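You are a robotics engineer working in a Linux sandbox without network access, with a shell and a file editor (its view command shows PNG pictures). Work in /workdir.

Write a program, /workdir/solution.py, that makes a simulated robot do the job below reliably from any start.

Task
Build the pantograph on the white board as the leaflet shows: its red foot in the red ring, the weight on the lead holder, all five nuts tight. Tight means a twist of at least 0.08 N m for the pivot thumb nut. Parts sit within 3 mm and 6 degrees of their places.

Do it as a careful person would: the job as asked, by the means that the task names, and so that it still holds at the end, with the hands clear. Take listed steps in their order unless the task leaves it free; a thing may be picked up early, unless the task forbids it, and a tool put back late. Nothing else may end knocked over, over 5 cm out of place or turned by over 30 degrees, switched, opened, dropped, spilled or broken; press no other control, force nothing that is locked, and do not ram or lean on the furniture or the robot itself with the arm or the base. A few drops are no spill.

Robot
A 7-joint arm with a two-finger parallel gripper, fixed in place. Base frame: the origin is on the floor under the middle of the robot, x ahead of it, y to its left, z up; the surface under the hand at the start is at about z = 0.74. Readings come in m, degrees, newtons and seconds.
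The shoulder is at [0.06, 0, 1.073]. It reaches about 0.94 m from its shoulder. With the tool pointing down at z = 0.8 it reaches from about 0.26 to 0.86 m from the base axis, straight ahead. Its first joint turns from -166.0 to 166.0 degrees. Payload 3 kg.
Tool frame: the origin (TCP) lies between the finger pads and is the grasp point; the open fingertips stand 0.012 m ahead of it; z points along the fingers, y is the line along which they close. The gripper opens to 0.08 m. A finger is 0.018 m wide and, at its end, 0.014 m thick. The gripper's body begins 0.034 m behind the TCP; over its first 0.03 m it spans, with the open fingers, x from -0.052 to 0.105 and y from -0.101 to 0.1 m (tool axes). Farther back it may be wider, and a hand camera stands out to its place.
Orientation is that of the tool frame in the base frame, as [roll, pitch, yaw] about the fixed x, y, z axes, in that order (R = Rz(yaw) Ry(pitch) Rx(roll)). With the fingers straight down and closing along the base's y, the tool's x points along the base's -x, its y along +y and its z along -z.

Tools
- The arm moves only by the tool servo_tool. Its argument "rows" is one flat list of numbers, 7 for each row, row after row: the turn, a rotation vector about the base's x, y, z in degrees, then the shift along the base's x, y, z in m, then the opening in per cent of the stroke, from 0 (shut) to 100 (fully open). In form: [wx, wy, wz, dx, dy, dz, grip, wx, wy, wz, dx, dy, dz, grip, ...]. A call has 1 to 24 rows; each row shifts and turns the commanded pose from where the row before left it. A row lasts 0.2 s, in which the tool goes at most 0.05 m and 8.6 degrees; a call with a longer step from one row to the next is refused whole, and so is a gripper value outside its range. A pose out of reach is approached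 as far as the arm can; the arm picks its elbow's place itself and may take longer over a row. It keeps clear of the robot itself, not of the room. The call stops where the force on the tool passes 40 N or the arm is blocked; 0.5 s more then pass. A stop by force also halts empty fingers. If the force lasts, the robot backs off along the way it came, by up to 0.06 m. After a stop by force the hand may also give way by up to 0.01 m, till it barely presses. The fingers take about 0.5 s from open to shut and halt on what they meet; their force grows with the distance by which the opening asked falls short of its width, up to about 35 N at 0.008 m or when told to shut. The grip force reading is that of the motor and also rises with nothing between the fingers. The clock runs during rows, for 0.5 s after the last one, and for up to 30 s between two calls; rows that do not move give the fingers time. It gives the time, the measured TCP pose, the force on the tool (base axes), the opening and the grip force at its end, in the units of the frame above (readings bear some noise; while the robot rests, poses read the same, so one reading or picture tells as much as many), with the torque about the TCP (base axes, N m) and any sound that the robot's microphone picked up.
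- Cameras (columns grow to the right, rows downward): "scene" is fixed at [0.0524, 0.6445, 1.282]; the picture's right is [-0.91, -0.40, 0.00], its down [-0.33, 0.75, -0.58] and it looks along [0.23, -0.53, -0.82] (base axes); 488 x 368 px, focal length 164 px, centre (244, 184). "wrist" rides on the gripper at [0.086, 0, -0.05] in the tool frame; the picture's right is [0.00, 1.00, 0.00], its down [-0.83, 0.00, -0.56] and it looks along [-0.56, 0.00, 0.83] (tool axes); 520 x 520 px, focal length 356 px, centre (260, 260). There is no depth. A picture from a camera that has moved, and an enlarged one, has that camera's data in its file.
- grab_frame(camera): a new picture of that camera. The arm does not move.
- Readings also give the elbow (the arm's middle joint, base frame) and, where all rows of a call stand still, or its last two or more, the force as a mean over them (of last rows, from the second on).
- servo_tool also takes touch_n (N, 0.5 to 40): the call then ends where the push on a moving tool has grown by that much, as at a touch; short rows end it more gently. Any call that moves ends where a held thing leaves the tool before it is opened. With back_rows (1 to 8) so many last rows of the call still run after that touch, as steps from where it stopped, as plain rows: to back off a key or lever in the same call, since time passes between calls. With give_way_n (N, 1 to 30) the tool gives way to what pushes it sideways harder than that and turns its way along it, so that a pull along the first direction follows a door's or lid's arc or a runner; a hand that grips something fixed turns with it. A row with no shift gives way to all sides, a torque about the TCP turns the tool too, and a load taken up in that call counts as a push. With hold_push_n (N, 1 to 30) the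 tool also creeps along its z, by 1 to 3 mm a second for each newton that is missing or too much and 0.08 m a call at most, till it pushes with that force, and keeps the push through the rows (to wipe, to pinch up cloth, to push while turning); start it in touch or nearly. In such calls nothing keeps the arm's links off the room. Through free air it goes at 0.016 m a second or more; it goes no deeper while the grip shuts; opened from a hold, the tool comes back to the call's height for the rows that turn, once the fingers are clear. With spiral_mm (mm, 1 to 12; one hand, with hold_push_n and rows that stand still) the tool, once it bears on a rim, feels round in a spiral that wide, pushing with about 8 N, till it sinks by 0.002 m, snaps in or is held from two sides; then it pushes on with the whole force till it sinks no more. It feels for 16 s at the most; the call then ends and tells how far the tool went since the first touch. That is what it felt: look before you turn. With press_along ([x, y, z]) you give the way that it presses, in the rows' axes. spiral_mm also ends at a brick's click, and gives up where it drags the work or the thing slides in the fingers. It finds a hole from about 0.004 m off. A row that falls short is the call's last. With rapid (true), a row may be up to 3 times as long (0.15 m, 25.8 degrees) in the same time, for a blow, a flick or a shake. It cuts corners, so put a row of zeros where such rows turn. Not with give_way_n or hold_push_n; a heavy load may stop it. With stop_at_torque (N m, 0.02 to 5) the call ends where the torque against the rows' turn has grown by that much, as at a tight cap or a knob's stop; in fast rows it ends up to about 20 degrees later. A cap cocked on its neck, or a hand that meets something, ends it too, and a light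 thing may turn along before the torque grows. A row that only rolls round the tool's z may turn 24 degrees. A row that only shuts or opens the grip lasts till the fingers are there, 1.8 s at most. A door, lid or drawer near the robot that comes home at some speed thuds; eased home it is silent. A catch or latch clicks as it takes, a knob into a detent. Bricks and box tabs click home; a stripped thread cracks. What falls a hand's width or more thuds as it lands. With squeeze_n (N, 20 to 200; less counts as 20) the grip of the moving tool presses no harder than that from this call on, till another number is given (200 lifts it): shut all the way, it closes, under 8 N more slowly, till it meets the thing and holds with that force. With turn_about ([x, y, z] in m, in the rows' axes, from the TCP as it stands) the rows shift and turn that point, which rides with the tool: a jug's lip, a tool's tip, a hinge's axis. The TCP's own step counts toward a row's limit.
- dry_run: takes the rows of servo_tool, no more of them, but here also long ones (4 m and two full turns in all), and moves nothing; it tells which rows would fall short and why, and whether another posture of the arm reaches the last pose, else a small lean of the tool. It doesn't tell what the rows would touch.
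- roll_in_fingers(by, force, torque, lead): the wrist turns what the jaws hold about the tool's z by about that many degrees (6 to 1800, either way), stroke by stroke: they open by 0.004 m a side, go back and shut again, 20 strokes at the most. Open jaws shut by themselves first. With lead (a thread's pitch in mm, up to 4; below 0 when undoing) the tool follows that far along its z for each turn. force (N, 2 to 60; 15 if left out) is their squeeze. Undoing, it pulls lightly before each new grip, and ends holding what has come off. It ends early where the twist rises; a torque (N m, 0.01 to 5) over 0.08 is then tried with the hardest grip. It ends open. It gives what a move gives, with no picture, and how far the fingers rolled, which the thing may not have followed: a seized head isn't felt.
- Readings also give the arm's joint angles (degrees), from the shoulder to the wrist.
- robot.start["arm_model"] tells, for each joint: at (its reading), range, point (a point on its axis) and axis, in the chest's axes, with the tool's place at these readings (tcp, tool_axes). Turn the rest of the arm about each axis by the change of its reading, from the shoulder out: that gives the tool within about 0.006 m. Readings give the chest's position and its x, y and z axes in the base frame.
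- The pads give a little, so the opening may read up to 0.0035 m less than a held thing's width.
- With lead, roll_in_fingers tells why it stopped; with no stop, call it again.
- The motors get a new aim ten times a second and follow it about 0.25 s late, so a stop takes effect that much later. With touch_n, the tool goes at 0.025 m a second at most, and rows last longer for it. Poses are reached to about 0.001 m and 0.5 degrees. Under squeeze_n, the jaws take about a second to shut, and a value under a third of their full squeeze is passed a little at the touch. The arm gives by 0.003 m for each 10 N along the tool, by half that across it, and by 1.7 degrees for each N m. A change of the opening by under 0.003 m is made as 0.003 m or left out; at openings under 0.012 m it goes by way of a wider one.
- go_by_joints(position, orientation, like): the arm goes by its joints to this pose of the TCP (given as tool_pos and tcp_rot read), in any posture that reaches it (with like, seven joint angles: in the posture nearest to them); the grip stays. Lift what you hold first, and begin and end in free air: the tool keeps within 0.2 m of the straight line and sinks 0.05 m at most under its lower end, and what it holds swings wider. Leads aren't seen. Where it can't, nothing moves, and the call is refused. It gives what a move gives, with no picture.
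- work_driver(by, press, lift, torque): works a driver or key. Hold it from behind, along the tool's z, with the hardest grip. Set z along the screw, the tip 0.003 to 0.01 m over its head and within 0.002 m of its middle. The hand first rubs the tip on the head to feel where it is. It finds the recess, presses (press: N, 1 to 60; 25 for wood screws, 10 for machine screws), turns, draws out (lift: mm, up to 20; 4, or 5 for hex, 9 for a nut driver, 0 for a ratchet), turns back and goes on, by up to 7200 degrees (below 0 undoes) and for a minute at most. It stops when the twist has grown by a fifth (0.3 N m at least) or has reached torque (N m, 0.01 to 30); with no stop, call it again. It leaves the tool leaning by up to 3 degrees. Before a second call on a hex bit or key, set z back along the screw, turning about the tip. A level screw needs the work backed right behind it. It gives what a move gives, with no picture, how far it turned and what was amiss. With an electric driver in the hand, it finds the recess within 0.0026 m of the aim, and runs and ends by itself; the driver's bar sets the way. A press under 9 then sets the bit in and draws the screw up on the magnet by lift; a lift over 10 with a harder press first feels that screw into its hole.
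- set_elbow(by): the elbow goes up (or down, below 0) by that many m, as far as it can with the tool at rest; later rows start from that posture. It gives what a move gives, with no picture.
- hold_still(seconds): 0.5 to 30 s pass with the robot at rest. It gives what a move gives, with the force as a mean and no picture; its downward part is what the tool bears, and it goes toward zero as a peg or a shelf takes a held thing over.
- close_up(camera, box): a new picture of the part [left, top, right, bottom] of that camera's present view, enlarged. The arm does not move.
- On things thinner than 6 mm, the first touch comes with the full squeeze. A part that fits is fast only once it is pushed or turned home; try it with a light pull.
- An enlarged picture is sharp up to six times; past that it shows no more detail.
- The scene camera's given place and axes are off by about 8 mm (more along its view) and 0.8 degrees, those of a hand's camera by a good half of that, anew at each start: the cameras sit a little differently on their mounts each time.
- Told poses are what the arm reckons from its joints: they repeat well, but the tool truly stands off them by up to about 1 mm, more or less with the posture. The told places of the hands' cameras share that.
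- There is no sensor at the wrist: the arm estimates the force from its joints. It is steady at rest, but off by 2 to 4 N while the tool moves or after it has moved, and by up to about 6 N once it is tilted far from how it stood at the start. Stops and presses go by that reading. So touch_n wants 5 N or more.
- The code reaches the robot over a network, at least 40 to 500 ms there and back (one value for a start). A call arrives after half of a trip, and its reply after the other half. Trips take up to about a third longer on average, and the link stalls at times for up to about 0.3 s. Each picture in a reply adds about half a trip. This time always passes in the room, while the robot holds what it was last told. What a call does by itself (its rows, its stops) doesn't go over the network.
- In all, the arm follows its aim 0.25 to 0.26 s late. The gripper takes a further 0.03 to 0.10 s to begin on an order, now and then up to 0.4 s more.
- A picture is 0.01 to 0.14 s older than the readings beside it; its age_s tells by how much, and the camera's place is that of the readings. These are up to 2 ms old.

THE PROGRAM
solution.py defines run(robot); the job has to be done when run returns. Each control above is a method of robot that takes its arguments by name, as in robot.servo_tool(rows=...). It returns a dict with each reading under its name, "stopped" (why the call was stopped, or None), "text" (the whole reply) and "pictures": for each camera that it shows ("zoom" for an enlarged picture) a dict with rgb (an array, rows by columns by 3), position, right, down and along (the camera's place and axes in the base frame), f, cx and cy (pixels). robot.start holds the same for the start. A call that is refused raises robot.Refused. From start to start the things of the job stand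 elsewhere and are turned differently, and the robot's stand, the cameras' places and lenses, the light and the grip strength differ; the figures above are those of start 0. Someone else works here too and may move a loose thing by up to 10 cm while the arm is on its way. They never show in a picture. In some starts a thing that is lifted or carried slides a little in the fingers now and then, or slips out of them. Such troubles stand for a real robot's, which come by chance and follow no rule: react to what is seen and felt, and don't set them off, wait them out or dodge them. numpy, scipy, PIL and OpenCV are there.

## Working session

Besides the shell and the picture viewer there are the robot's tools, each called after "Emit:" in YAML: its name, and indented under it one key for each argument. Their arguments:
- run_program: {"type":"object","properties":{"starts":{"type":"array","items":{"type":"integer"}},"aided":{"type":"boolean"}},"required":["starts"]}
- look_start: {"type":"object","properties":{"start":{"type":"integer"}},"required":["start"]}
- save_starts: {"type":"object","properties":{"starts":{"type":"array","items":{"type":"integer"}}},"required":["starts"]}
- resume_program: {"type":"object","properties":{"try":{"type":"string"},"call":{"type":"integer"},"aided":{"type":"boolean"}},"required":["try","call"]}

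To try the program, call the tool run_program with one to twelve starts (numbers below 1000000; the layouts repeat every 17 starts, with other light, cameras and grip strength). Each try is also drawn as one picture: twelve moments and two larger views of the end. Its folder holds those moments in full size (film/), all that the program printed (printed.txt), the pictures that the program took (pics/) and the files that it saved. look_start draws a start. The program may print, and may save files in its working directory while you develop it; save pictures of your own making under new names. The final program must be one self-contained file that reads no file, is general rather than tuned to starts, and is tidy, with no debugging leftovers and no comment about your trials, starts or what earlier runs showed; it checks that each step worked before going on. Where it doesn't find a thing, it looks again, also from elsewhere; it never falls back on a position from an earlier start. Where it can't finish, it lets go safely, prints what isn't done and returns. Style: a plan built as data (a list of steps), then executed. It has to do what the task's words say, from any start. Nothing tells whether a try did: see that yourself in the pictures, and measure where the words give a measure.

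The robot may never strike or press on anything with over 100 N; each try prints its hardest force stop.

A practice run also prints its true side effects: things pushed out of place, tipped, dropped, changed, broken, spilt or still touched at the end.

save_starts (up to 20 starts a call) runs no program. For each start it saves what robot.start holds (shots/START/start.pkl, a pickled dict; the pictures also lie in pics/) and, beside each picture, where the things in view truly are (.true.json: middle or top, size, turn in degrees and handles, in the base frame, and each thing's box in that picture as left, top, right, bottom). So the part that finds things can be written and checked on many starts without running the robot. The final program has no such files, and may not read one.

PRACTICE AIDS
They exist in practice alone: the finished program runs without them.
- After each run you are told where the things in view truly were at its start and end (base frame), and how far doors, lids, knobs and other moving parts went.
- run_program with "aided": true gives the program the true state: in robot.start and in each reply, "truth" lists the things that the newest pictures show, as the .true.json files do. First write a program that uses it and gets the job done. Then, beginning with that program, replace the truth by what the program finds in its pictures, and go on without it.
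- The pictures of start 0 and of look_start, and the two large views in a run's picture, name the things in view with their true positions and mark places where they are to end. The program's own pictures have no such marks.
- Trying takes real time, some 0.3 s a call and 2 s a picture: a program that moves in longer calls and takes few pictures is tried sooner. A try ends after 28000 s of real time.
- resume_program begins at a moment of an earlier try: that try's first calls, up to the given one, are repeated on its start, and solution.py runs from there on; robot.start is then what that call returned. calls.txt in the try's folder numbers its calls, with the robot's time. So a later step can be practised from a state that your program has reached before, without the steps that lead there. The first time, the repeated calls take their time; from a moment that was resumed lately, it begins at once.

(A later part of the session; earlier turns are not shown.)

```bash
cd /workdir; cat dev/src/a_head.py dev/src/b_arm.py dev/src/c_board.py
```

```text
"""Builds the pantograph kit on its drawing board, in the order of the leaflet.

Lengths are in mm and angles in degrees. Poses are 4 x 4 matrices in the kit frame: its origin is the
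middle of the white board's top, x runs from the post to the lead and y towards the leaflet.
"""
from collections import Counter
from contextlib import suppress
from dataclasses import dataclass
from functools import cached_property, lru_cache

import cv2
import numpy as np
from scipy.optimize import least_squares
from scipy.spatial.transform import Rotation

# ---------------------------------------------------------------------------------------------
# The kit
# ---------------------------------------------------------------------------------------------

TRAY_Z, TABLE_Z = -10.0, -19.0
BOARD_HALF, TRAY_HALF = (195.0, 131.0), (430.0, 165.0)
TABLE_IN_BASE = 740.0
PITCH = 120.0
POST, RING, LEAD = np.array([-155.0, -75.0]), np.array([0.0, -75.0]), np.array([155.0, -75.0])
APEX = RING + [0.0, np.sqrt((2 * PITCH) ** 2 - 155.0 ** 2)]
LEFT, RIGHT = (POST + APEX) / 2, (APEX + LEAD) / 2
OUTLINE_HALF = 14.0
UP = np.array([0.0, 0.0, 1.0])


class Trouble(Exception):
    """A step did not work out."""


class BadHold(Trouble):
    """The part in the fingers has to be put down and taken anew."""


class Disturbed(Trouble):
    """What was built before is no longer as it should be."""


# ---------------------------------------------------------------------------------------------
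# Geometry
# ---------------------------------------------------------------------------------------------

def unit(v):
    v = np.asarray(v, float)
    return v / (np.linalg.norm(v, axis=-1, keepdims=True) + 1e-12)


def turn(vector):
    return Rotation.from_rotvec(np.asarray(vector, float), degrees=True).as_matrix()


def turn_of(matrix):
    return Rotation.from_matrix(matrix).as_rotvec(degrees=True)


def pose(position=(0, 0, 0), rotation=None):
    out = np.eye(4)
    out[:3, 3] = position
    if rotation is not None:
        out[:3, :3] = rotation
    return out


def flat_pose(xy, z, yaw=0.0):
    return pose([xy[0], xy[1], z], turn([0, 0, yaw]))


def inverse(frame):
    return pose(-frame[:3, :3].T @ frame[:3, 3], frame[:3, :3].T)


def apply(frame, points):
    return np.asarray(points, float) @ frame[:3, :3].T + frame[:3, 3]


def shifted(frame, offset):
    return pose(frame[:3, 3] + offset, frame[:3, :3])


def raised(frame, height):
    return shifted(frame, height * UP)


def nudged(frame, change):
    """The frame shifted, and turned about its own origin."""
    return pose(frame[:3, 3] + change[:3, 3], change[:3, :3] @ frame[:3, :3])


def gap(start, end):
    return end[:3, 3] - start[:3, 3], turn_of(end[:3, :3] @ start[:3, :3].T)


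def bearing(v):
    return float(np.degrees(np.arctan2(v[1], v[0])))


def towards(angle):
    return np.array([np.cos(np.radians(angle)), np.sin(np.radians(angle)), 0.0])


def wrap(angle, low=-180.0):
    return (angle - low) % 360.0 + low


def angle_between(a, b):
    return float(np.degrees(np.arccos(np.clip(unit(a) @ unit(b), -1, 1))))


def hand_rotation(heading, lean=0.0):
    """Fingers down, camera looking towards heading; a positive lean lifts the camera's side."""
    return turn([0, 0, heading]) @ turn([0, lean, 0]) @ np.diag([-1.0, 1.0, -1.0])


def heading_of(frame):
    return bearing(frame[:3, 1]) - 90.0


def floor_at(points):
    """Height of the board, the tray or the table under these points."""
    x, y = np.abs(np.asarray(points)[..., 0]), np.abs(np.asarray(points)[..., 1])
    on_tray = np.where((x <= TRAY_HALF[0]) & (y <= TRAY_HALF[1]), TRAY_Z, TABLE_Z)
    return np.where((x <= BOARD_HALF[0]) & (y <= BOARD_HALF[1]), 0.0, on_tray)


# ---------------------------------------------------------------------------------------------
# The arm and its camera
# ---------------------------------------------------------------------------------------------

def camera_pose(picture):
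    axes = np.array([picture["right"], picture["down"], picture["along"]]).T
    return pose(1000 * np.array(picture["position"]), Rotation.from_matrix(axes).as_matrix())


def tool_pose(reply):
    rotation = Rotation.from_euler("xyz", reply["tcp_rot"], degrees=True).as_matrix()
    return pose(1000 * np.array(reply["tool_pos"]), rotation)


class View:
    """A picture, with the poses of the camera and the tool that took it."""

    def __init__(self, picture, camera, tool):
        self.rgb = np.asarray(picture["rgb"])
        self.focal = picture["f"]
        self.centre = np.array([picture["cx"], picture["cy"]]) - 0.5
        self.told = camera_pose(picture)
        self.camera, self.tool = camera, tool
        self.opening = 80.0
        self.blockers, self.fields, self.smoothed = [], {}, {}

    @cached_property
    def log(self):
        return np.log(self.rgb.astype(np.float32) + 12.0)

    def smooth(self, blur):
        blur = round(float(blur) * 2) / 2
        if blur not in self.smoothed:
            self.smoothed[blur] = cv2.GaussianBlur(colour_boost(self.log), (0, 0), blur)
        return self.smoothed[blur]

    @property
    def eye(self):
        return self.camera[:3, 3]

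    def project(self, points):
        local = (np.asarray(points, float) - self.eye) @ self.camera[:3, :3]
        return local[..., :2] / np.maximum(local[..., 2:], 1.0) * self.focal + self.centre

    def inside(self, pixels, margin=2):
        size = np.array(self.rgb.shape[1::-1])
        return ((pixels >= margin) & (pixels <= size - 1 - margin)).all(-1)

    def behind_fingers(self, points):
        """Whether a finger lies on the line of sight to each point."""
        back = inverse(self.tool)
        eye, rays = apply(back, self.eye), apply(back, points)
        rays = rays - eye + 1e-9
        half, hidden = self.opening / 2, False
        for side in (-1, 1):
            for inner, outer, wide, top, tip in FINGER_BOXES:
                a = (np.array([-wide - 1, side * (half + inner - 0.5), top]) - eye) / rays
                b = (np.array([wide + 1, side * (half + outer + 2), tip + 1]) - eye) / rays
                enter, leave = np.minimum(a, b).max(-1), np.maximum(a, b).min(-1)
                hidden = hidden | ((enter < leave) & (enter < 1))
        return hidden

    def behind_blockers(self, points):
        hidden = np.zeros(len(points), bool)
        for shape, place in self.blockers:
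            back = inverse(place)
            hidden |= shape.hides(apply(back, self.eye), apply(back, points), -0.5)
        return hidden

    def sees(self, points, margin=2):
        points = np.asarray(points, float)
        shown = np.array(self.inside(self.project(points), margin))
        shown[shown] = ~self.behind_fingers(points[shown])
        return shown


def sample(image, pixels):
    grid = np.asarray(pixels, np.float32)
    flat = grid.reshape(grid.shape[0], -1, 2)
    values = cv2.remap(image, flat[..., 0], flat[..., 1], cv2.INTER_LINEAR, borderMode=cv2.BORDER_REPLICATE)
    return values.reshape(grid.shape[:-1] + image.shape[2:])


# A finger as boxes: inner and outer face from the pad, half width, upper and lower end along the tool's z.
FINGER_BOXES = [(0.0, 14.0, 9.0, -10.0, 12.0), (5.0, 27.0, 11.0, -40.0, -6.0)]
FINGERTIP = 12.0
SHOULDER = np.array([60.0, 0.0, 1073.0])
FLANGE = np.array([0.0, 0.0, -210.0])
WRIST_RANGE = (270.0, 704.0)


class Arm:
    """Moves the tool in the kit frame and takes pictures with the hand camera."""

    def __init__(self, robot):
        self.robot = robot
        self.reply = robot.start
        self.measured = tool_pose(robot.start)
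        self.bias = np.eye(4)
        self.commanded = self.measured.copy()
        self.opening = 1000 * robot.start["gripper_width"]
        picture = robot.start["pictures"]["wrist"]
        self.mount = inverse(self.measured) @ camera_pose(picture)
        self.lens = picture
        self.correction = np.eye(4)
        self.kit = pose([0, 0, TABLE_IN_BASE - TABLE_Z])

    @property
    def tool(self):
        return inverse(self.kit) @ self.measured

    @property
    def aim(self):
        return inverse(self.kit) @ self.commanded

    @property
    def width(self):
        return 1000 * self.reply["gripper_width"]

    @property
    def camera_in_tool(self):
        return self.mount @ self.correction

    def outward(self, point):
        """The heading that points from the shoulder to this point."""
        return bearing(np.asarray(point)[:2] - apply(inverse(self.kit), SHOULDER)[:2])

    def wrist_turn(self, tool):
        """How far the hand is turned from pointing outward, within the range of the last joint."""
        return wrap(heading_of(tool) - self.outward(apply(tool, FLANGE)), -135.0)

    def reaches(self, tool, slack=0.0):
        along, flange = tool[:3, 2], apply(tool, FLANGE) - apply(inverse(self.kit), SHOULDER)
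        wrist = np.linalg.norm(flange - 88 * unit(flange - (flange @ along) * along))
        return WRIST_RANGE[0] - slack < wrist < WRIST_RANGE[1] + slack

    def call(self, control, **arguments):
        self.reply = getattr(self.robot, control)(**arguments)
        self.measured = nudged(tool_pose(self.reply), self.bias)
        trace(control, arguments, self.reply)  #DBG
        return self.reply

    def between(self, start, end, step, step_turn=8.0):
        """Poses from start to end, turning the way that the wrist's range allows."""
        wound = -self.reply["joint angles"][6]
        change = self.wrist_turn(end) - wound - wrap(self.wrist_turn(start) - wound)
        sweep = (wrap(self.outward(apply(end, FLANGE)) - self.outward(apply(start, FLANGE)))
                 + (wrap(change) if abs(wrap(change)) < 20 else change))
        rest = turn_of(turn([0, 0, -sweep]) @ end[:3, :3] @ start[:3, :3].T)
        shift = end[:3, 3] - start[:3, 3]
        count = int(max(1, np.ceil(np.linalg.norm(shift) / step),
                        np.ceil((abs(sweep) + np.linalg.norm(rest)) / step_turn)))
        return [pose(start[:3, 3] + s * shift, turn([0, 0, s * sweep]) @ turn(s * rest) @ start[:3, :3])
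                for s in np.arange(1, count + 1) / count]

    def follow(self, poses, **options):
        """Runs through the poses, a row each. Returns why the robot stopped, or None."""
        for first in range(0, len(poses), 24):
            rows, way = [], [self.commanded] + [self.kit @ target for target in poses[first:first + 24]]
            for shift, twist in map(gap, way, way[1:]):
                rows += [*twist, *shift / 1000, min(100.0, self.opening / 0.8)]
            stopped = self.call("servo_tool", rows=[float(v) for v in rows], **options)["stopped"]
            self.commanded = self.measured.copy() if stopped else way[-1]
            if stopped:
                return stopped
        self.settle(0.3)
        return None

    def settle(self, share):
        """Draws the reckoned command towards the measured pose, which scatters about the true command."""
        shift, twist = gap(self.commanded, self.measured)
        if np.linalg.norm(shift) > 4 or np.linalg.norm(twist) > 2:
            share = 1.0
        self.commanded = nudged(self.commanded, pose(share * shift, turn(share * twist)))

    def move(self, *targets, step=40.0, **options):
        poses, start = [], self.aim
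        for target in targets:
            poses += self.between(start, target, step)
            start = target
        return self.follow(poses, **options)

    def grip(self, opening, **options):
        self.opening = opening
        self.follow([self.aim], **options)

    def wind(self, to, opening, push=0.0, step=22.0, **options):
        """Sets the fingers, sinks by the push and rolls about the vertical to this turn of the wrist."""
        start, self.opening = self.aim, opening
        sweep = to - self.wrist_turn(start)
        return self.follow([start] + [nudged(start, pose(-push * UP, turn(angle * UP)))
                                      for angle in np.linspace(0, sweep, int(abs(sweep) / step) + 2)], **options)

    def unscrew(self, pitch):
        self.call("roll_in_fingers", by=-1800, force=15, torque=0.3, lead=-pitch)
        self.commanded, self.opening = self.measured.copy(), self.width

    @property
    def swivel(self):
        """How far the upper arm is rolled out of its usual posture."""
        return abs(self.reply["joint angles"][2])

    def lift_elbow(self):
        if self.swivel > 30:
            self.call("set_elbow", by=0.2)
            self.settle(0.3)

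    def untwist(self):
        """Goes by the joints to the usual posture for the tool's present pose."""
        position = self.reply["tool_pos"]
        like = [bearing(1000 * np.array(position) - SHOULDER), 20, 0, 110, 0, 60, self.reply["joint angles"][6]]
        with suppress(self.robot.Refused):
            self.call("go_by_joints", position=position, orientation=self.reply["tcp_rot"], like=like)
            self.settle(1.0)

    def foresee(self, tool):
        """A stand-in view that tells what the camera would have in sight with the tool there."""
        view = View(self.lens, tool @ self.camera_in_tool, tool)
        view.opening = self.width
        return view

    def view_of(self, picture):
        """The picture as a view. Its camera data tell the tool's pose best, so the readings are tied to them."""
        tool = camera_pose(picture) @ inverse(self.mount)
        shift, twist = gap(self.measured, tool)
        change = pose(shift, turn(twist))
        self.bias, self.commanded, self.measured = nudged(self.bias, change), nudged(self.commanded, change), tool
        told = inverse(self.kit) @ camera_pose(picture)
        view = View(picture, told @ self.correction, told @ inverse(self.mount))
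        view.opening = self.width
        return view

    def photo(self, points=None, border=0.0):
        """A picture of the whole view, or one enlarged on these points and a border round them."""
        if points is not None:
            whole, points = self.foresee(self.tool), np.atleast_2d(points)
            pixels = whole.project(points)
            grow = border * whole.focal / ((points - whole.eye) @ whole.camera[:3, 2]).clip(30)[:, None]
            size = whole.rgb.shape[0]
            low, high = (pixels - 1.2 * grow).min(0).clip(0, size), (pixels + 1.2 * grow).max(0).clip(0, size)
            side = int(max(size / 6 + 1, (high - low).max()))
            if side < 0.9 * size:
                left, top = (int(v) for v in ((low + high - side) / 2).clip(0, size - side))
                reply = self.robot.close_up(camera="wrist", box=[left, top, left + side, top + side])
                return self.view_of(reply["pictures"]["zoom"])
        return self.view_of(self.robot.grab_frame(camera="wrist")["pictures"]["wrist"])

    def looking(self, point, distance, heading, lean):
        """The tool pose whose camera has the point in mid-picture."""
        rotation = hand_rotation(heading, lean)
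        return pose(np.asarray(point) - rotation @ apply(self.camera_in_tool, (0, 0, distance)), rotation)


# ---------------------------------------------------------------------------------------------
# Finding the board and calibrating the camera on its printed outline
# ---------------------------------------------------------------------------------------------

# Where the camera looks, its heading from straight out, and the hand's lean.
CALIBRATION_VIEWS = [((0, 0), 0, 25), ((110, 0), -85, 20), ((110, 0), 0, 0), ((-110, 0), 0, -10),
                     ((-90, 0), 90, 10), ((0, 0), 175, 25), ((70, 0), 175, 0)]


def outline_samples():
    """Points on the long printed lines, clear of crossings, post and drawing, and their directions."""
    lines = []
    for a, b in ((POST, APEX), (APEX, LEAD), (RING, RIGHT), (RING, LEFT)):
        along = unit(b - a)
        for side in (-1, 1):
            lines.append((a + side * OUTLINE_HALF * np.array([-along[1], along[0]]), along, np.linalg.norm(b - a)))
    points, directions = [], []
    for start, along, length in lines:
        for s in np.arange(0, length, 4.0):
            p = start + s * along
            crossing = any(abs(along @ d) < 0.9 and abs(d[0] * (p - o)[1] - d[1] * (p - o)[0]) < 6
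                           for o, d, _ in lines)
            joint = min(np.linalg.norm(p - j) for j in (LEFT, RIGHT, APEX)) < 25
            if not (crossing or joint or np.linalg.norm(p - POST) < 35 or np.linalg.norm(p - RING) < 55):
                points.append([*p, 0.0])
                directions.append([*along, 0.0])
    return np.array(points), np.array(directions)


def plane_grid(centre, half, z, step):
    xs = np.arange(centre[0] - half[0], centre[0] + half[0], step)
    ys = np.arange(centre[1] - half[1], centre[1] + half[1], step)
    x, y = np.meshgrid(xs, ys)
    return np.stack([x, y, np.broadcast_to(z, x.shape)], -1)


def match_outline(view):
    """The share of the outline that shows at its best place in this view, and that place."""
    red = cv2.GaussianBlur(view.log[..., 0], (0, 0), 0.6)
    ridge = cv2.morphologyEx(red, cv2.MORPH_BLACKHAT, np.ones((7, 7), np.uint8))
    paper = cv2.dilate(cv2.GaussianBlur(view.log, (0, 0), 1.5), np.ones((5, 5), np.uint8))
    white = paper[..., 2].copy() - paper[..., 0] > -0.45
    lines = np.clip((ridge - 0.06) / 0.06, 0, 1) * white
    step, reach = 2.0, 110
    axis = view.camera[:3, 2]
    middle = view.eye - axis * view.eye[2] / axis[2]
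    grid = plane_grid(middle, (500, 500), 0.0, step)
    flat = sample(cv2.dilate(lines.astype(np.float32), np.ones((2, 2), np.uint8)), view.project(grid))
    flat = cv2.dilate(flat * view.sees(grid), np.ones((3, 3), np.uint8))
    flat = cv2.GaussianBlur(flat, (0, 0), 1.0)
    points, directions = outline_samples()
    across = np.cross(UP, directions)
    best = (0.0, np.eye(4))
    for yaw in range(0, 360, 2):
        kernel = np.zeros((2 * reach + 1, 2 * reach + 1), np.float32)
        for offset, weight in ((0, 1.0), (-12, -0.5), (12, -0.5)):
            cells = np.round((points + offset * across) @ turn([0, 0, yaw]).T / step).astype(int) + reach
            np.add.at(kernel, (cells[:, 1], cells[:, 0]), weight / len(points))
        score = cv2.filter2D(flat, -1, kernel, borderType=cv2.BORDER_CONSTANT)
        cell = np.unravel_index(score.argmax(), score.shape)
        if score[cell] > best[0]:
            best = (float(score[cell]), flat_pose(grid[cell], 0.0, yaw))
    return best


def image_normals(view, points, directions):
    pixels = view.project(points)
    along = unit(view.project(points + 0.1 * directions) - pixels)
    return pixels, along, np.stack([-along[:, 1], along[:, 0]], -1)


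def peak_offsets(profiles, index):
    """Parabolic refinement of one peak in each row."""
    rows, index = np.arange(len(index)), index.clip(1, profiles.shape[1] - 2)
    before, at, after = (profiles[rows, index + k] for k in (-1, 0, 1))
    return index + np.clip(0.5 * (before - after) / np.minimum(before - 2 * at + after, -1e-9), -1, 1)


def find_lines(view, points, directions, reach):
    """For each point of the outline: whether a thin dark line is near it, where, and its normal."""
    pixels, along, normals = image_normals(view, points, directions)
    offsets = np.arange(-reach - 4, reach + 4.01, 0.25)
    across = pixels[:, None] + offsets[None, :, None] * normals[:, None]
    red = np.ascontiguousarray(view.log[..., 0])
    profiles = cv2.GaussianBlur(sum(sample(red, across + k * along[:, None]) for k in (-1, 0, 1)) / 3, (0, 1), 2.5)
    before, at, after = profiles[:, :-32], profiles[:, 16:-16], profiles[:, 32:]
    depth = (before + after) / 2 - at
    index = depth.argmax(1)
    found = (np.minimum(before, after) - at)[np.arange(len(index)), index] > 0.05
    offset = offsets[16] + 0.25 * peak_offsets(depth, index)
    return found & view.sees(points, 8) & ~view.behind_blockers(points), pixels + offset[:, None] * normals, normals


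def calibrate(arm, views, reaches, height_doubt=0.01):
    """Fits the board's pose and the camera's mounting error to the views. Returns the median miss."""
    points, directions = outline_samples()
    first_kit, first_correction = arm.kit, arm.correction
    prior = np.array([30, 30, height_doubt, 10] + ([8] * 3 + [1] * 3 if len(views) > 2 else [0.01] * 6))

    def place(x):
        arm.kit = first_kit @ flat_pose(x[:2], x[2], x[3])
        arm.correction = first_correction @ pose(x[4:7], turn(x[7:]))
        for view in views:
            view.camera = inverse(arm.kit) @ view.told @ arm.correction
            view.tool = inverse(arm.kit) @ view.told @ inverse(arm.mount)

    def misses(x, seen):
        place(x)
        return np.concatenate([((view.project(points[ok]) - pixels[ok]) * normals[ok]).sum(1)
                               for view, (ok, pixels, normals) in zip(views, seen)] + [x / prior])

    x = np.zeros(10)
    for reach in reaches:
        place(x)
        seen = [find_lines(view, points, directions, reach) for view in views]
        fit = least_squares(misses, x, args=(seen,), loss="soft_l1", f_scale=0.4)
        x = fit.x
    place(x)
    if len(fit.fun) < 0.5 * sum(np.count_nonzero(~view.behind_blockers(points)) for view in views):
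        return np.inf
    return float(np.median(np.abs(fit.fun)))


def follow_board(arm, view):
    """Sets the kit's frame anew on the outline in this view, should the board have slid. Tells whether it fits."""
    before = arm.kit
    if calibrate(arm, [view], (5, 3)) < 1.0:
        return True
    arm.kit = arm.kit @ match_outline(view)[1]
    if calibrate(arm, [view], (8, 5, 3)) < 1.0:
        return True
    arm.kit = before
    return False


def find_board(arm):
    """Looks round over the table till the printed outline shows, then calibrates on it."""
    first = arm.outward(arm.tool[:3, 3])
    arm.grip(80.0)
    for swing in (None, 0, 30, -30, 60, -60, 90, -90):
        if swing is not None:
            heading = float(np.clip(first + swing, -100, 100))
            place = SHOULDER * [1, 1, 0] + 420 * towards(heading) + 370 * UP
            here = arm.aim
            arm.move(pose([*here[:2, 3], max(here[2, 3], 340)], here[:3, :3]), pose(place, hand_rotation(heading, 12)))
        view = arm.photo()
        score, place = match_outline(view)
        print("outline", swing, round(score, 2), file=_log)  #DBG
        if score > 0.45:
            unknown = arm.kit
            arm.kit = arm.kit @ place
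            if calibrate(arm, [view], (8, 5, 3)) < 1.5:
                break
            arm.kit = unknown
    else:
        raise Trouble("the drawing board was not found")
    outward = arm.outward([0, 0])
    for distance in (230, 270):
        views, mounts = [], []
        for target, heading, lean in CALIBRATION_VIEWS:
            arm.move(arm.looking([*target, 0], distance + 2 * lean, outward + heading, lean))
            views.append(arm.photo())
            mounts.append(inverse(tool_pose(arm.reply)) @ views[-1].told)
            if len(views) == 1:
                calibrate(arm, views, (10, 5, 3))
        mounts = np.array(mounts)
        arm.mount = pose(mounts[:, :3, 3].mean(0), Rotation.from_matrix(mounts[:, :3, :3]).mean().as_matrix())
        if calibrate(arm, views, (16, 8, 4), 3.0) < 0.6:
            break
    else:
        raise Trouble("the camera could not be calibrated on the board")
    print("calibrated", arm.kit[:3, 3].round(2), round(bearing(arm.kit[:3, 0]), 2), arm.camera_in_tool[:3, 3].round(2), turn_of(arm.correction[:3, :3]).round(2), file=_log)  #DBG
    arm.opening = 30.0
    for spot in ((0, 15), (-120, 60)):
        level = pose([*spot, FINGERTIP], hand_rotation(outward))
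        arm.move(raised(level, 60), raised(level, 25))
        arm.photo()
        arm.move(raised(level, 7), step=5)
        touched = arm.move(raised(level, -7), step=0.7, touch_n=6)
        height = arm.tool[2, 3] - FINGERTIP
        arm.move(raised(level, 60))
        if touched and abs(height) < 6:
            arm.kit = raised(arm.kit, height)
            miss = calibrate(arm, views, (8, 4, 3))
            print("touched", round(miss, 3), arm.kit[:3, 3].round(2), round(bearing(arm.kit[:3, 0]), 2), arm.camera_in_tool[:3, 3].round(2), turn_of(arm.correction[:3, :3]).round(2), file=_log)  #DBG
            return
    raise Trouble("the board was not felt where it was seen")
```

```bash
cd /workdir; cat dev/src/d_shapes.py dev/src/e_fit.py
```

```text
# ---------------------------------------------------------------------------------------------
# Shapes of the parts
# ---------------------------------------------------------------------------------------------

@dataclass(frozen=True, eq=False)
class Shape:
    """A part in its own frame: z is up from its underside, x runs along a bar from its first hole or stud."""
    name: str
    middle: tuple
    slabs: tuple = ()    # x from, x to, half width, z from, z to
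    drums: tuple = ()    # x, radius, z from, z to
    circles: tuple = ()  # x, radius, z, weight
    width: float = 0.0   # between the fingers
    colour: str = ""
    marks: tuple = ()    # x, radius, z and colour of rings that tell its ends apart
    top: float = 0.0     # height of its top face over the floor, as it lies in the kit
    grip: float = 0.0    # how far ahead of the TCP its middle is held
    most_lean: float = 180.0  # of the hand, while it puts the part on

    def hides(self, eye, points, skin=0.2):
        """Whether the part's own body lies on the line of sight to each point."""
        rays = points - eye + 1e-9
        hidden = np.zeros(len(points), bool)
        for x0, x1, half, z0, z1 in self.slabs:
            a = (np.array([x0, -half, z0]) + skin - eye) / rays
            b = (np.array([x1, half, z1]) - skin - eye) / rays
            enter, leave = np.minimum(a, b).max(1), np.maximum(a, b).min(1)
            hidden |= (enter < leave) & (enter < 1) & (leave > 0)
        for x, radius, z0, z1 in self.drums:
            start = eye[:2] - [x, 0]
            square = (rays[:, :2] ** 2).sum(1)
            nearest = -(rays[:, :2] @ start) / square
            spread = nearest ** 2 - (start @ start - (radius - skin) ** 2) / square
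            half = np.sqrt(spread.clip(0))
            a, b = (z0 + skin - eye[2]) / rays[:, 2], (z1 - skin - eye[2]) / rays[:, 2]
            enter, leave = np.maximum(nearest - half, np.minimum(a, b)), np.minimum(nearest + half, np.maximum(a, b))
            hidden |= (enter < leave) & (enter < 1) & (leave > 0)
        return hidden

    def edges(self, eye):
        """Points, directions and weights of the edges that show from this eye."""
        pieces = []

        def line(a, b, spacing, outward=None):
            a, b = np.array(a, float), np.array(b, float)
            count = int(np.clip(np.linalg.norm(b - a) / spacing, 2, 60))
            points = a + (np.arange(count)[:, None] + 0.5) / count * (b - a)
            points, weight = points[~self.hides(eye, points)], 1.0
            if outward is not None:
                normal = unit(np.cross(b - a, a - eye))
                normal *= np.sign(normal @ outward)
                if (normal * outward).min() < -1e-9:
                    normal, weight = unit(outward), 0.5
                points = points + ROUNDING * (normal - outward)
            pieces.append(np.c_[points, np.tile([*unit(b - a), weight], (len(points), 1))])

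        for x0, x1, half, z0, z1 in self.slabs:
            for z, up in ((z0, -1), (z1, 1)):
                for x, side in ((x0, -1), (x1, 1)):
                    line((x0, side * half, z), (x1, side * half, z), 4.0, np.array([0, side, up]))
                    line((x, 1 - half, z), (x, half - 1, z), 2.0, np.array([side, 0, up]))
        for x, radius, z0, z1 in self.drums:
            distance = np.hypot(eye[0] - x, eye[1])
            if distance > 0.25 * abs(eye[2] - z1) + radius:
                for side in (-1, 1):
                    foot = [x, 0, 0] + radius * towards(
                        bearing(eye[:2] - [x, 0]) + side * np.degrees(np.arccos(radius / distance)))
                    line(foot + z0 * UP, foot + z1 * UP, 1.5)
        for x, radius, z, weight in self.circles:
            angles = np.linspace(0, 2 * np.pi, int(12 + 3 * radius), endpoint=False)
            c, s, one = np.cos(angles), np.sin(angles), np.ones(len(angles))
            circle = np.c_[x + radius * c, radius * s, z * one, -s, c, 0 * one, weight * one]
            pieces.append(circle[~self.hides(eye, circle[:, :3])])
        edges = np.concatenate(pieces)
        return edges[:, :3], edges[:, 3:6], edges[:, 6]

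    def boxes(self):
        return np.array([((x0, -half, z0), (x1, half, z1)) for x0, x1, half, z0, z1 in self.slabs]
                        + [((x - r, -r, z0), (x + r, r, z1)) for x, r, z0, z1 in self.drums], float)

    @lru_cache(maxsize=None)
    def hull(self, spacing=4.0):
        """Points all over the part's outside."""
        points = []
        for x0, x1, half, z0, z1 in self.slabs:
            points.append(box_points((x0, -half, z0), (x1, half, z1), spacing))
        for x, radius, z0, z1 in self.drums:
            points += [ring(x, share * radius, z) for share in (0.4, 1)
                       for z in np.linspace(z0, z1, int((z1 - z0) / spacing) + 2)]
        return np.concatenate(points)


def ring(x, radius, z):
    return np.array([x, 0, z]) + radius * np.array([towards(angle) for angle in range(0, 360, 20)])


def box_points(low, high, spacing):
    axes = [np.linspace(a, b, int(np.ceil(abs(b - a) / spacing)) + 1) for a, b in zip(low, high)]
    points = np.stack(np.meshgrid(*axes), -1).reshape(-1, 3)
    return points[((points == low) | (points == high)).any(1)]


BAR_THICK, ROUNDING, STUD_TOP = 7.0, 1.2, 23.0


def stud_circles(x, base=BAR_THICK, top=STUD_TOP):
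    return (x, 3.0, max(base, top - 8), 0.7), (x, 3.0, top - 1.5, 1.0), (x, 1.9, top, 1.0)


def hole_circles(x, radius, top, weight=1.5):
    return (x, radius, top, weight), (x, radius, 0.0, weight)


LONG_PALE = Shape(
    "long pale bar", (120, 0, 3.5), width=22.0, grip=4.0, colour="pale", top=15.0,
    marks=((120, 1.5, 19, "grey"), (240, 1.5, 19, "grey")),
    slabs=((-11, 251, 11, 0, 7),),
    drums=((120, 3, 7, 21.3), (240, 3, 7, 21.3), (120, 9, -8, 0), (240, 9, -8, 0)),
    circles=hole_circles(0, 3.4, 7) + stud_circles(120) + stud_circles(240))
SHORT_PALE = Shape(
    "short pale bar", (60, 0, 3.5), width=22.0, grip=4.0, colour="pale", top=15.0,
    marks=((0, 8, 7, "red"), (120, 1.5, 19, "grey")),
    slabs=((-11.3, 11.3, 11.3, -0.2, 7.2), (11.3, 131, 11, 0, 7)),
    drums=((0, 3, 7, 21.3), (120, 3, 7, 21.3), (0, 5, -8, 0), (120, 9, -8, 0)),
    circles=stud_circles(0) + stud_circles(120))
LONG_DARK = Shape(
    "long dark bar", (120, 0, 3.5), width=22.0, grip=3.5, colour="dark", top=28.0, marks=((240, 8, 18, "brass"),),
    slabs=((-11, 253, 11, 0, 7),),
    drums=((240, 9.5, -6, 18), (214, 5, -19, 0)),
    circles=hole_circles(0, 3.4, 7) + hole_circles(120, 3.4, 7)
    + ((240, 9.5, 18, 1.0), (240, 6.3, 18, 1.0), (240, 9.5, 7, 1.0)))
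SHORT_DARK = Shape(
    "short dark bar", (60, 0, 3.5), width=22.0, grip=3.5, colour="dark", top=19.0,
    slabs=((-11, 131, 11, 0, 7),),
    circles=hole_circles(0, 3.4, 7) + hole_circles(120, 3.4, 7))
WASHER = Shape(
    "washer", (0, 0, 2), width=19.0, grip=7.5, most_lean=35.0, colour="black", top=12.0, drums=((0, 9.5, 0, 4),),
    circles=((0, 9.5, 0, 1.0), (0, 9.5, 4, 1.0)) + hole_circles(0, 3.3, 4, 0.7))
NUT = Shape(
    "nut", (0, 0, 7), width=24.0, grip=6.5, most_lean=4.0, colour="brass", top=12.0,
    drums=((0, 11.9, 3.7, 11.3), (0, 11.2, 3, 12), (0, 7, 0, 3)),
    circles=((0, 11.3, 12, 1.0), (0, 11.8, 3.5, 1.0), (0, 7, 0, 1.0)) + hole_circles(0, 3.25, 12))
WEIGHT = Shape(
    "weight", (0, 0, 6), width=28.0, grip=7.5, most_lean=45.0, colour="grey", top=12.0, drums=((0, 14, 0, 12),),
    circles=((0, 14, 0, 0.6), (0, 14, 12, 1.0)) + hole_circles(0, 4.35, 12))
HOLDER = Shape(
    "lead holder", (0, 0, 48), width=12.0, grip=6.0, colour="blue", top=48.0,
    drums=((0, 6, 10, 57), (0, 4, 57, 78), (0, 2, 0, 10)),
    circles=((0, 6, 56.5, 1.0), (0, 4, 57.5, 0.5), (0, 4, 73, 1.0), (0, 3.6, 79, 1.0)))
DISCS = (WASHER, NUT, WEIGHT)

# What the parts go onto. Each stands on the board's plane, and its middle is the point to look at.
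POST_SEAT = Shape(
    "post", (0, 0, 12), drums=((0, 12, 0, 2), (0, 9, 2, 8), (0, 3, 8, 18.3)),
    circles=((0, 12, 2, 1.0), (0, 9, 8, 1.0)) + stud_circles(0, 8, 20))
RING_SEAT = Shape(
    "ring", (0, 0, 4), drums=((0, 8.5, 0, 4),), circles=((0, 8.5, 0, 0.7), (0, 8.5, 4, 1.0), (0, 5.6, 4, 1.0)))
BARE_STUD = Shape("stud", (0, 0, 24), drums=((0, 3, 15, 29.3),), circles=stud_circles(0, 15, 31))
WASHER_STUD = Shape(
    "stud with its washer", (0, 0, 24), drums=((0, 9.5, 15, 19), (0, 3, 19, 29.3)),
    circles=((0, 9.5, 19, 0.4), (0, 9.5, 15, 0.4)) + stud_circles(0, 19, 31))
STUD_TIP = Shape("stud in its hole", (0, 0, 28), drums=((0, 3, 26, 29.3),), circles=stud_circles(0, 26, 31))
POST_TIP = Shape("post in its hole", (0, 0, 17), drums=((0, 3, 15, 18.3),), circles=stud_circles(0, 15, 20))
SLEEVE = Shape(
    "sleeve", (0, 0, 35), drums=((0, 9.5, 26, 37),), circles=((0, 9.5, 37, 1.0), (0, 6.3, 37, 1.0), (0, 9.5, 26, 0.7)))
HOLDER_TOP = Shape(
    "lead holder's top", (0, 0, 70), drums=((0, 6, 48, 57), (0, 4, 57, 78)), circles=HOLDER.circles)


# ---------------------------------------------------------------------------------------------
# Fitting shapes to pictures
# ---------------------------------------------------------------------------------------------

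def colour_boost(log):
    """Stresses changes of hue over those of light and shade."""
    grey = log.mean(-1, keepdims=True)
    return ((grey + 2.5 * (log - grey)) / np.sqrt(3)).astype(np.float32)


def edge_field(image, blur, faint=0.07):
    """The doubled direction of the edge at each pixel; its length nears 1 for any clear edge."""
    smooth = cv2.GaussianBlur(image, (0, 0), blur)
    scale = 2.5 * np.hypot(blur, 1.0) / 8
    gx, gy = scale * cv2.Sobel(smooth, -1, 1, 0), scale * cv2.Sobel(smooth, -1, 0, 1)
    xx, yy, xy = (gx * gx).sum(-1), (gy * gy).sum(-1), (gx * gy).sum(-1)
    return (np.dstack([xx - yy, 2 * xy]) / (xx + yy + faint ** 2)[..., None]).astype(np.float32)


def field_of(view, blur):
    blur = round(float(np.clip(blur, 0.7, 8)) * 2) / 2
    if blur not in view.fields:
        view.fields[blur] = edge_field(colour_boost(view.log), blur)
    return view.fields[blur]


def doubled(normals):
    return np.stack([normals[..., 0] ** 2 - normals[..., 1] ** 2, 2 * normals[..., 0] * normals[..., 1]], -1)


def pixels_per_mm(view, points):
    return view.focal / np.maximum((points - view.eye) @ view.camera[:3, 2], 20.0)


def visible_edges(view, shape, place):
    """The shape's edges that this view shows: points in its own frame, in the kit's, directions and weights."""
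    local, directions, weights = shape.edges(apply(inverse(place), view.eye))
    points = apply(place, local)
    shown = view.sees(points, 3) & ~view.behind_blockers(points)
    return local[shown], points[shown], directions[shown] @ place[:3, :3].T, weights[shown]


def edge_scores(view, shape, place, offsets, tolerance):
    """How well the shape's edges lie on the picture's, from -1 to 1, for each shift of the shape."""
    _, points, directions, weights = visible_edges(view, shape, place)
    if len(points) < 8:
        return np.zeros(len(offsets))
    field = field_of(view, 0.5 * tolerance * np.median(pixels_per_mm(view, points)))
    wanted = doubled(image_normals(view, points, directions)[2]) * weights[:, None]
    return np.einsum("ijk,jk->i", sample(field, view.project(points + offsets[:, None])), wanted) / weights.sum()


def nearest_edges(view, points, directions, reach):
    """The clearest edge within reach of each point: where it is, its normal and how much it counts."""
    pixels, along, normals = image_normals(view, points, directions)
    scale = pixels_per_mm(view, points)
    span = np.maximum(reach * scale, 2.0)
    steps = np.linspace(-1, 1, 33)
    smooth = view.smooth(np.clip(np.median(span) / 8, 0.7, 3.0))
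    across = pixels[:, None] + (span[:, None] * steps)[..., None] * normals[:, None]
    half = np.maximum(span / 8, 1.0)[:, None, None] * normals[:, None]
    side = np.maximum(0.25 * scale, 1.0)[:, None, None] * along[:, None]
    change = sum(sample(smooth, across + half + k * side) - sample(smooth, across - half + k * side) for k in (-1, 0, 1))
    strength = np.linalg.norm(change, axis=-1) / 3
    crest = np.zeros(strength.shape, bool)
    crest[:, 1:-1] = (strength[:, 1:-1] >= strength[:, :-2]) & (strength[:, 1:-1] > strength[:, 2:])
    merit = crest * np.sqrt(strength) * np.exp(-0.8 * steps ** 2)
    index = merit.argmax(1)
    contrast = (crest * strength)[np.arange(len(index)), index]
    offset = span * (peak_offsets(strength, index) / 16 - 1)
    return pixels + offset[:, None] * normals, normals, contrast ** 2 / (contrast ** 2 + 0.04 ** 2)


def moved(place, pivot, x):
    """The pose after a shift and a turn about the pivot, both in the shape's own axes."""
    rotation = turn(x[3:])
    return place @ pose(x[:3] + pivot - rotation @ pivot, rotation)


def refine(views, shape, place, doubt, reaches=(1.6, 1.0, 0.6, 0.4), expected=None):
    """Draws the shape onto the nearest edges. Doubt is how far it may shift and turn from the expected pose."""
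    pivot, doubt = np.array(shape.middle, float), np.asarray(doubt, float)
    expected = place if expected is None else expected
    change = inverse(expected) @ place
    x = np.r_[apply(change, pivot) - pivot, turn_of(change[:3, :3])]
    for reach in reaches:
        place, seen = moved(expected, pivot, x), []
        for view in views:
            local, points, directions, weights = visible_edges(view, shape, place)
            if len(points) >= 8:
                pixels, normals, clear = nearest_edges(view, points, directions, reach)
                scale = pixels_per_mm(view, points)
                seen.append((view, local, pixels, normals / scale[:, None], weights * clear / (0.15 ** 2 + scale ** -2)))
        if not seen:
            break

        def misses(y):
            there = moved(expected, pivot, y)
            return np.concatenate([((v.project(apply(there, p)) - q) * n).sum(1) for v, p, q, n, _ in seen])

        weights = np.concatenate([s[4] for s in seen])
        for _ in range(4):
            miss = misses(x)
            slope = np.stack([(misses(x + 0.01 * e) - miss) / 0.01 for e in np.eye(6)], 1)
            trust = weights / (1 + (miss / (0.35 * reach)) ** 2) ** 2
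            x = x - np.linalg.solve(slope.T @ (slope * trust[:, None]) + np.diag(doubt ** -2.0),
                                    slope.T @ (miss * trust) + x / doubt ** 2)
    return moved(expected, pivot, x)


def agreement(views, shape, place, tolerance=0.3):
    """The share of the shape's edges that have a like edge of the pictures right on them."""
    hits = total = 0.0
    for view in views:
        _, points, directions, weights = visible_edges(view, shape, place)
        if len(points) >= 8:
            scale = pixels_per_mm(view, points)
            found, normals, clear = nearest_edges(view, points, directions, 2 * tolerance)
            miss = np.linalg.norm(found - view.project(points), axis=1) / np.maximum(tolerance * scale, 1.0)
            aligned = (sample(field_of(view, 0.2 * np.median(scale)), found[None])[0] * doubled(normals)).sum(1)
            hits += (weights * clear * np.exp(-0.5 * miss ** 4) * (2.5 * aligned).clip(0, 1)).sum()
            total += weights.sum()
    return hits / max(total, 15.0)


def lattice(extents, step, axes=np.eye(3)):
    """Shifts by whole steps, up to these extents either way along the axes."""
    ticks = [step * np.arange(-(extent // step), extent // step + 1) for extent in extents]
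    return np.stack(np.meshgrid(*ticks), -1).reshape(-1, 3) @ axes.T


def best_shift(views, shape, place, offsets, step):
    scores = sum(edge_scores(view, shape, place, offsets, step) for view in views)
    return scores.max(), shifted(place, offsets[scores.argmax()])


def best_fit(views, shape, coarse, doubt, step, tries, expected=None):
    """Refines the best few of the scored poses. Returns the one that agrees best with the views, and how well."""
    coarse = sorted(coarse, key=lambda entry: -entry[0])[:tries]
    reaches = [reach for reach in (4.0, 2.5, 1.6, 1.0, 0.6, 0.4) if reach <= 2 * step]
    fits = [refine(views, shape, guess, doubt, reaches, expected) for _, guess in coarse]
    scores = [agreement(views, shape, fit) for fit in fits]
    return fits[int(np.argmax(scores))], max(scores)


def locate_near(views, shape, expected, extents, doubt, swings=(0,)):
    """The shape's pose within the extents of the expected one, along the kit's axes, and its agreement."""
    guesses = [posed(shape, apply(expected, shape.middle), turn(swing * UP) @ expected[:3, :3]) for swing in swings]
    coarse = [best_shift(views, shape, guess, lattice(extents, 0.8), 0.8) for guess in guesses]
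    return best_fit(views, shape, coarse, doubt, 0.8, 3, expected)


def locate(views, shape, guesses, across, along, doubt, step=1.0, tries=3):
    """The pose near one of the guesses, across and along the line of sight, that fits best, and its agreement."""
    outline = apply(guesses[0], shape.hull(20.0))
    views = sorted(views, key=lambda view: -round(view.sees(outline).mean(), 1))

    def sight(place):
        ray = unit(apply(place, shape.middle) - views[0].eye)
        side = unit(np.cross(views[0].camera[:3, 1], ray))
        return np.array([side, np.cross(ray, side), ray]).T

    coarse = []
    for guess in guesses:
        guess = best_shift(views[:1], shape, guess, lattice((across, across, 0), step, sight(guess)), step)[1]
        coarse.append(best_shift(views, shape, guess, lattice((step, 0, along), step, sight(guess)), step))
    return best_fit(views, shape, coarse, doubt, step, tries)


def locate_in_hand(view, shape, hold):
    """The pose of a part that may have slid and tipped between the pads since it sat there so, and its agreement."""
    pads = apply(inverse(hold), (0, 0, shape.grip))

    def tipped(turns):
        return [moved(view.tool @ hold, pads, np.r_[0, 0, 0, turned]) for turned in turns]

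    sideways = (0, 0, 1) if shape.slabs else (4, 0, 0)
    near = locate([view], shape, tipped([(0, 0, 0)]), 2.4, 0, [1.5, 1, 0.5, 0.5, 2, 0.5], 0.8, 1)
    if near[1] > 0.78:
        return near
    offsets = lattice((10, 1, 10), 1.0, view.tool[:3, :3])
    coarse = [best_shift([view], shape, guess, offsets, 1.0) for guess in tipped((0, p, 0) for p in range(-30, 31, 2))]
    coarse += [best_shift([view], shape, guess, lattice((3, 2, 3), 1.0, view.tool[:3, :3]), 1.0)
               for guess in tipped(k * np.array(sideways) + (0, p, 0) for k in (-1, 1) for p in (-2, 0, 2))]
    far = best_fit([view], shape, coarse, [4, 1, 4, 2, 6, 1], 1.0, 6)
    return far if far[1] > near[1] + 0.05 else near


def upright(axis):
    """The least turn that takes the z axis to this axis."""
    hinge = np.cross(UP, axis)
    return turn(angle_between(UP, axis) * (unit(hinge) if np.linalg.norm(hinge) > 1e-6 else np.array([1.0, 0, 0])))


def posed(shape, middle, rotation):
    return pose(np.asarray(middle) - rotation @ np.array(shape.middle, float), rotation)


def all_directions(count):
    z = 1 - 2 * np.arange(count) / (count - 1)
    return [np.sqrt(1 - h * h) * towards(137.508 * k) + h * UP for k, h in enumerate(z)]
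```

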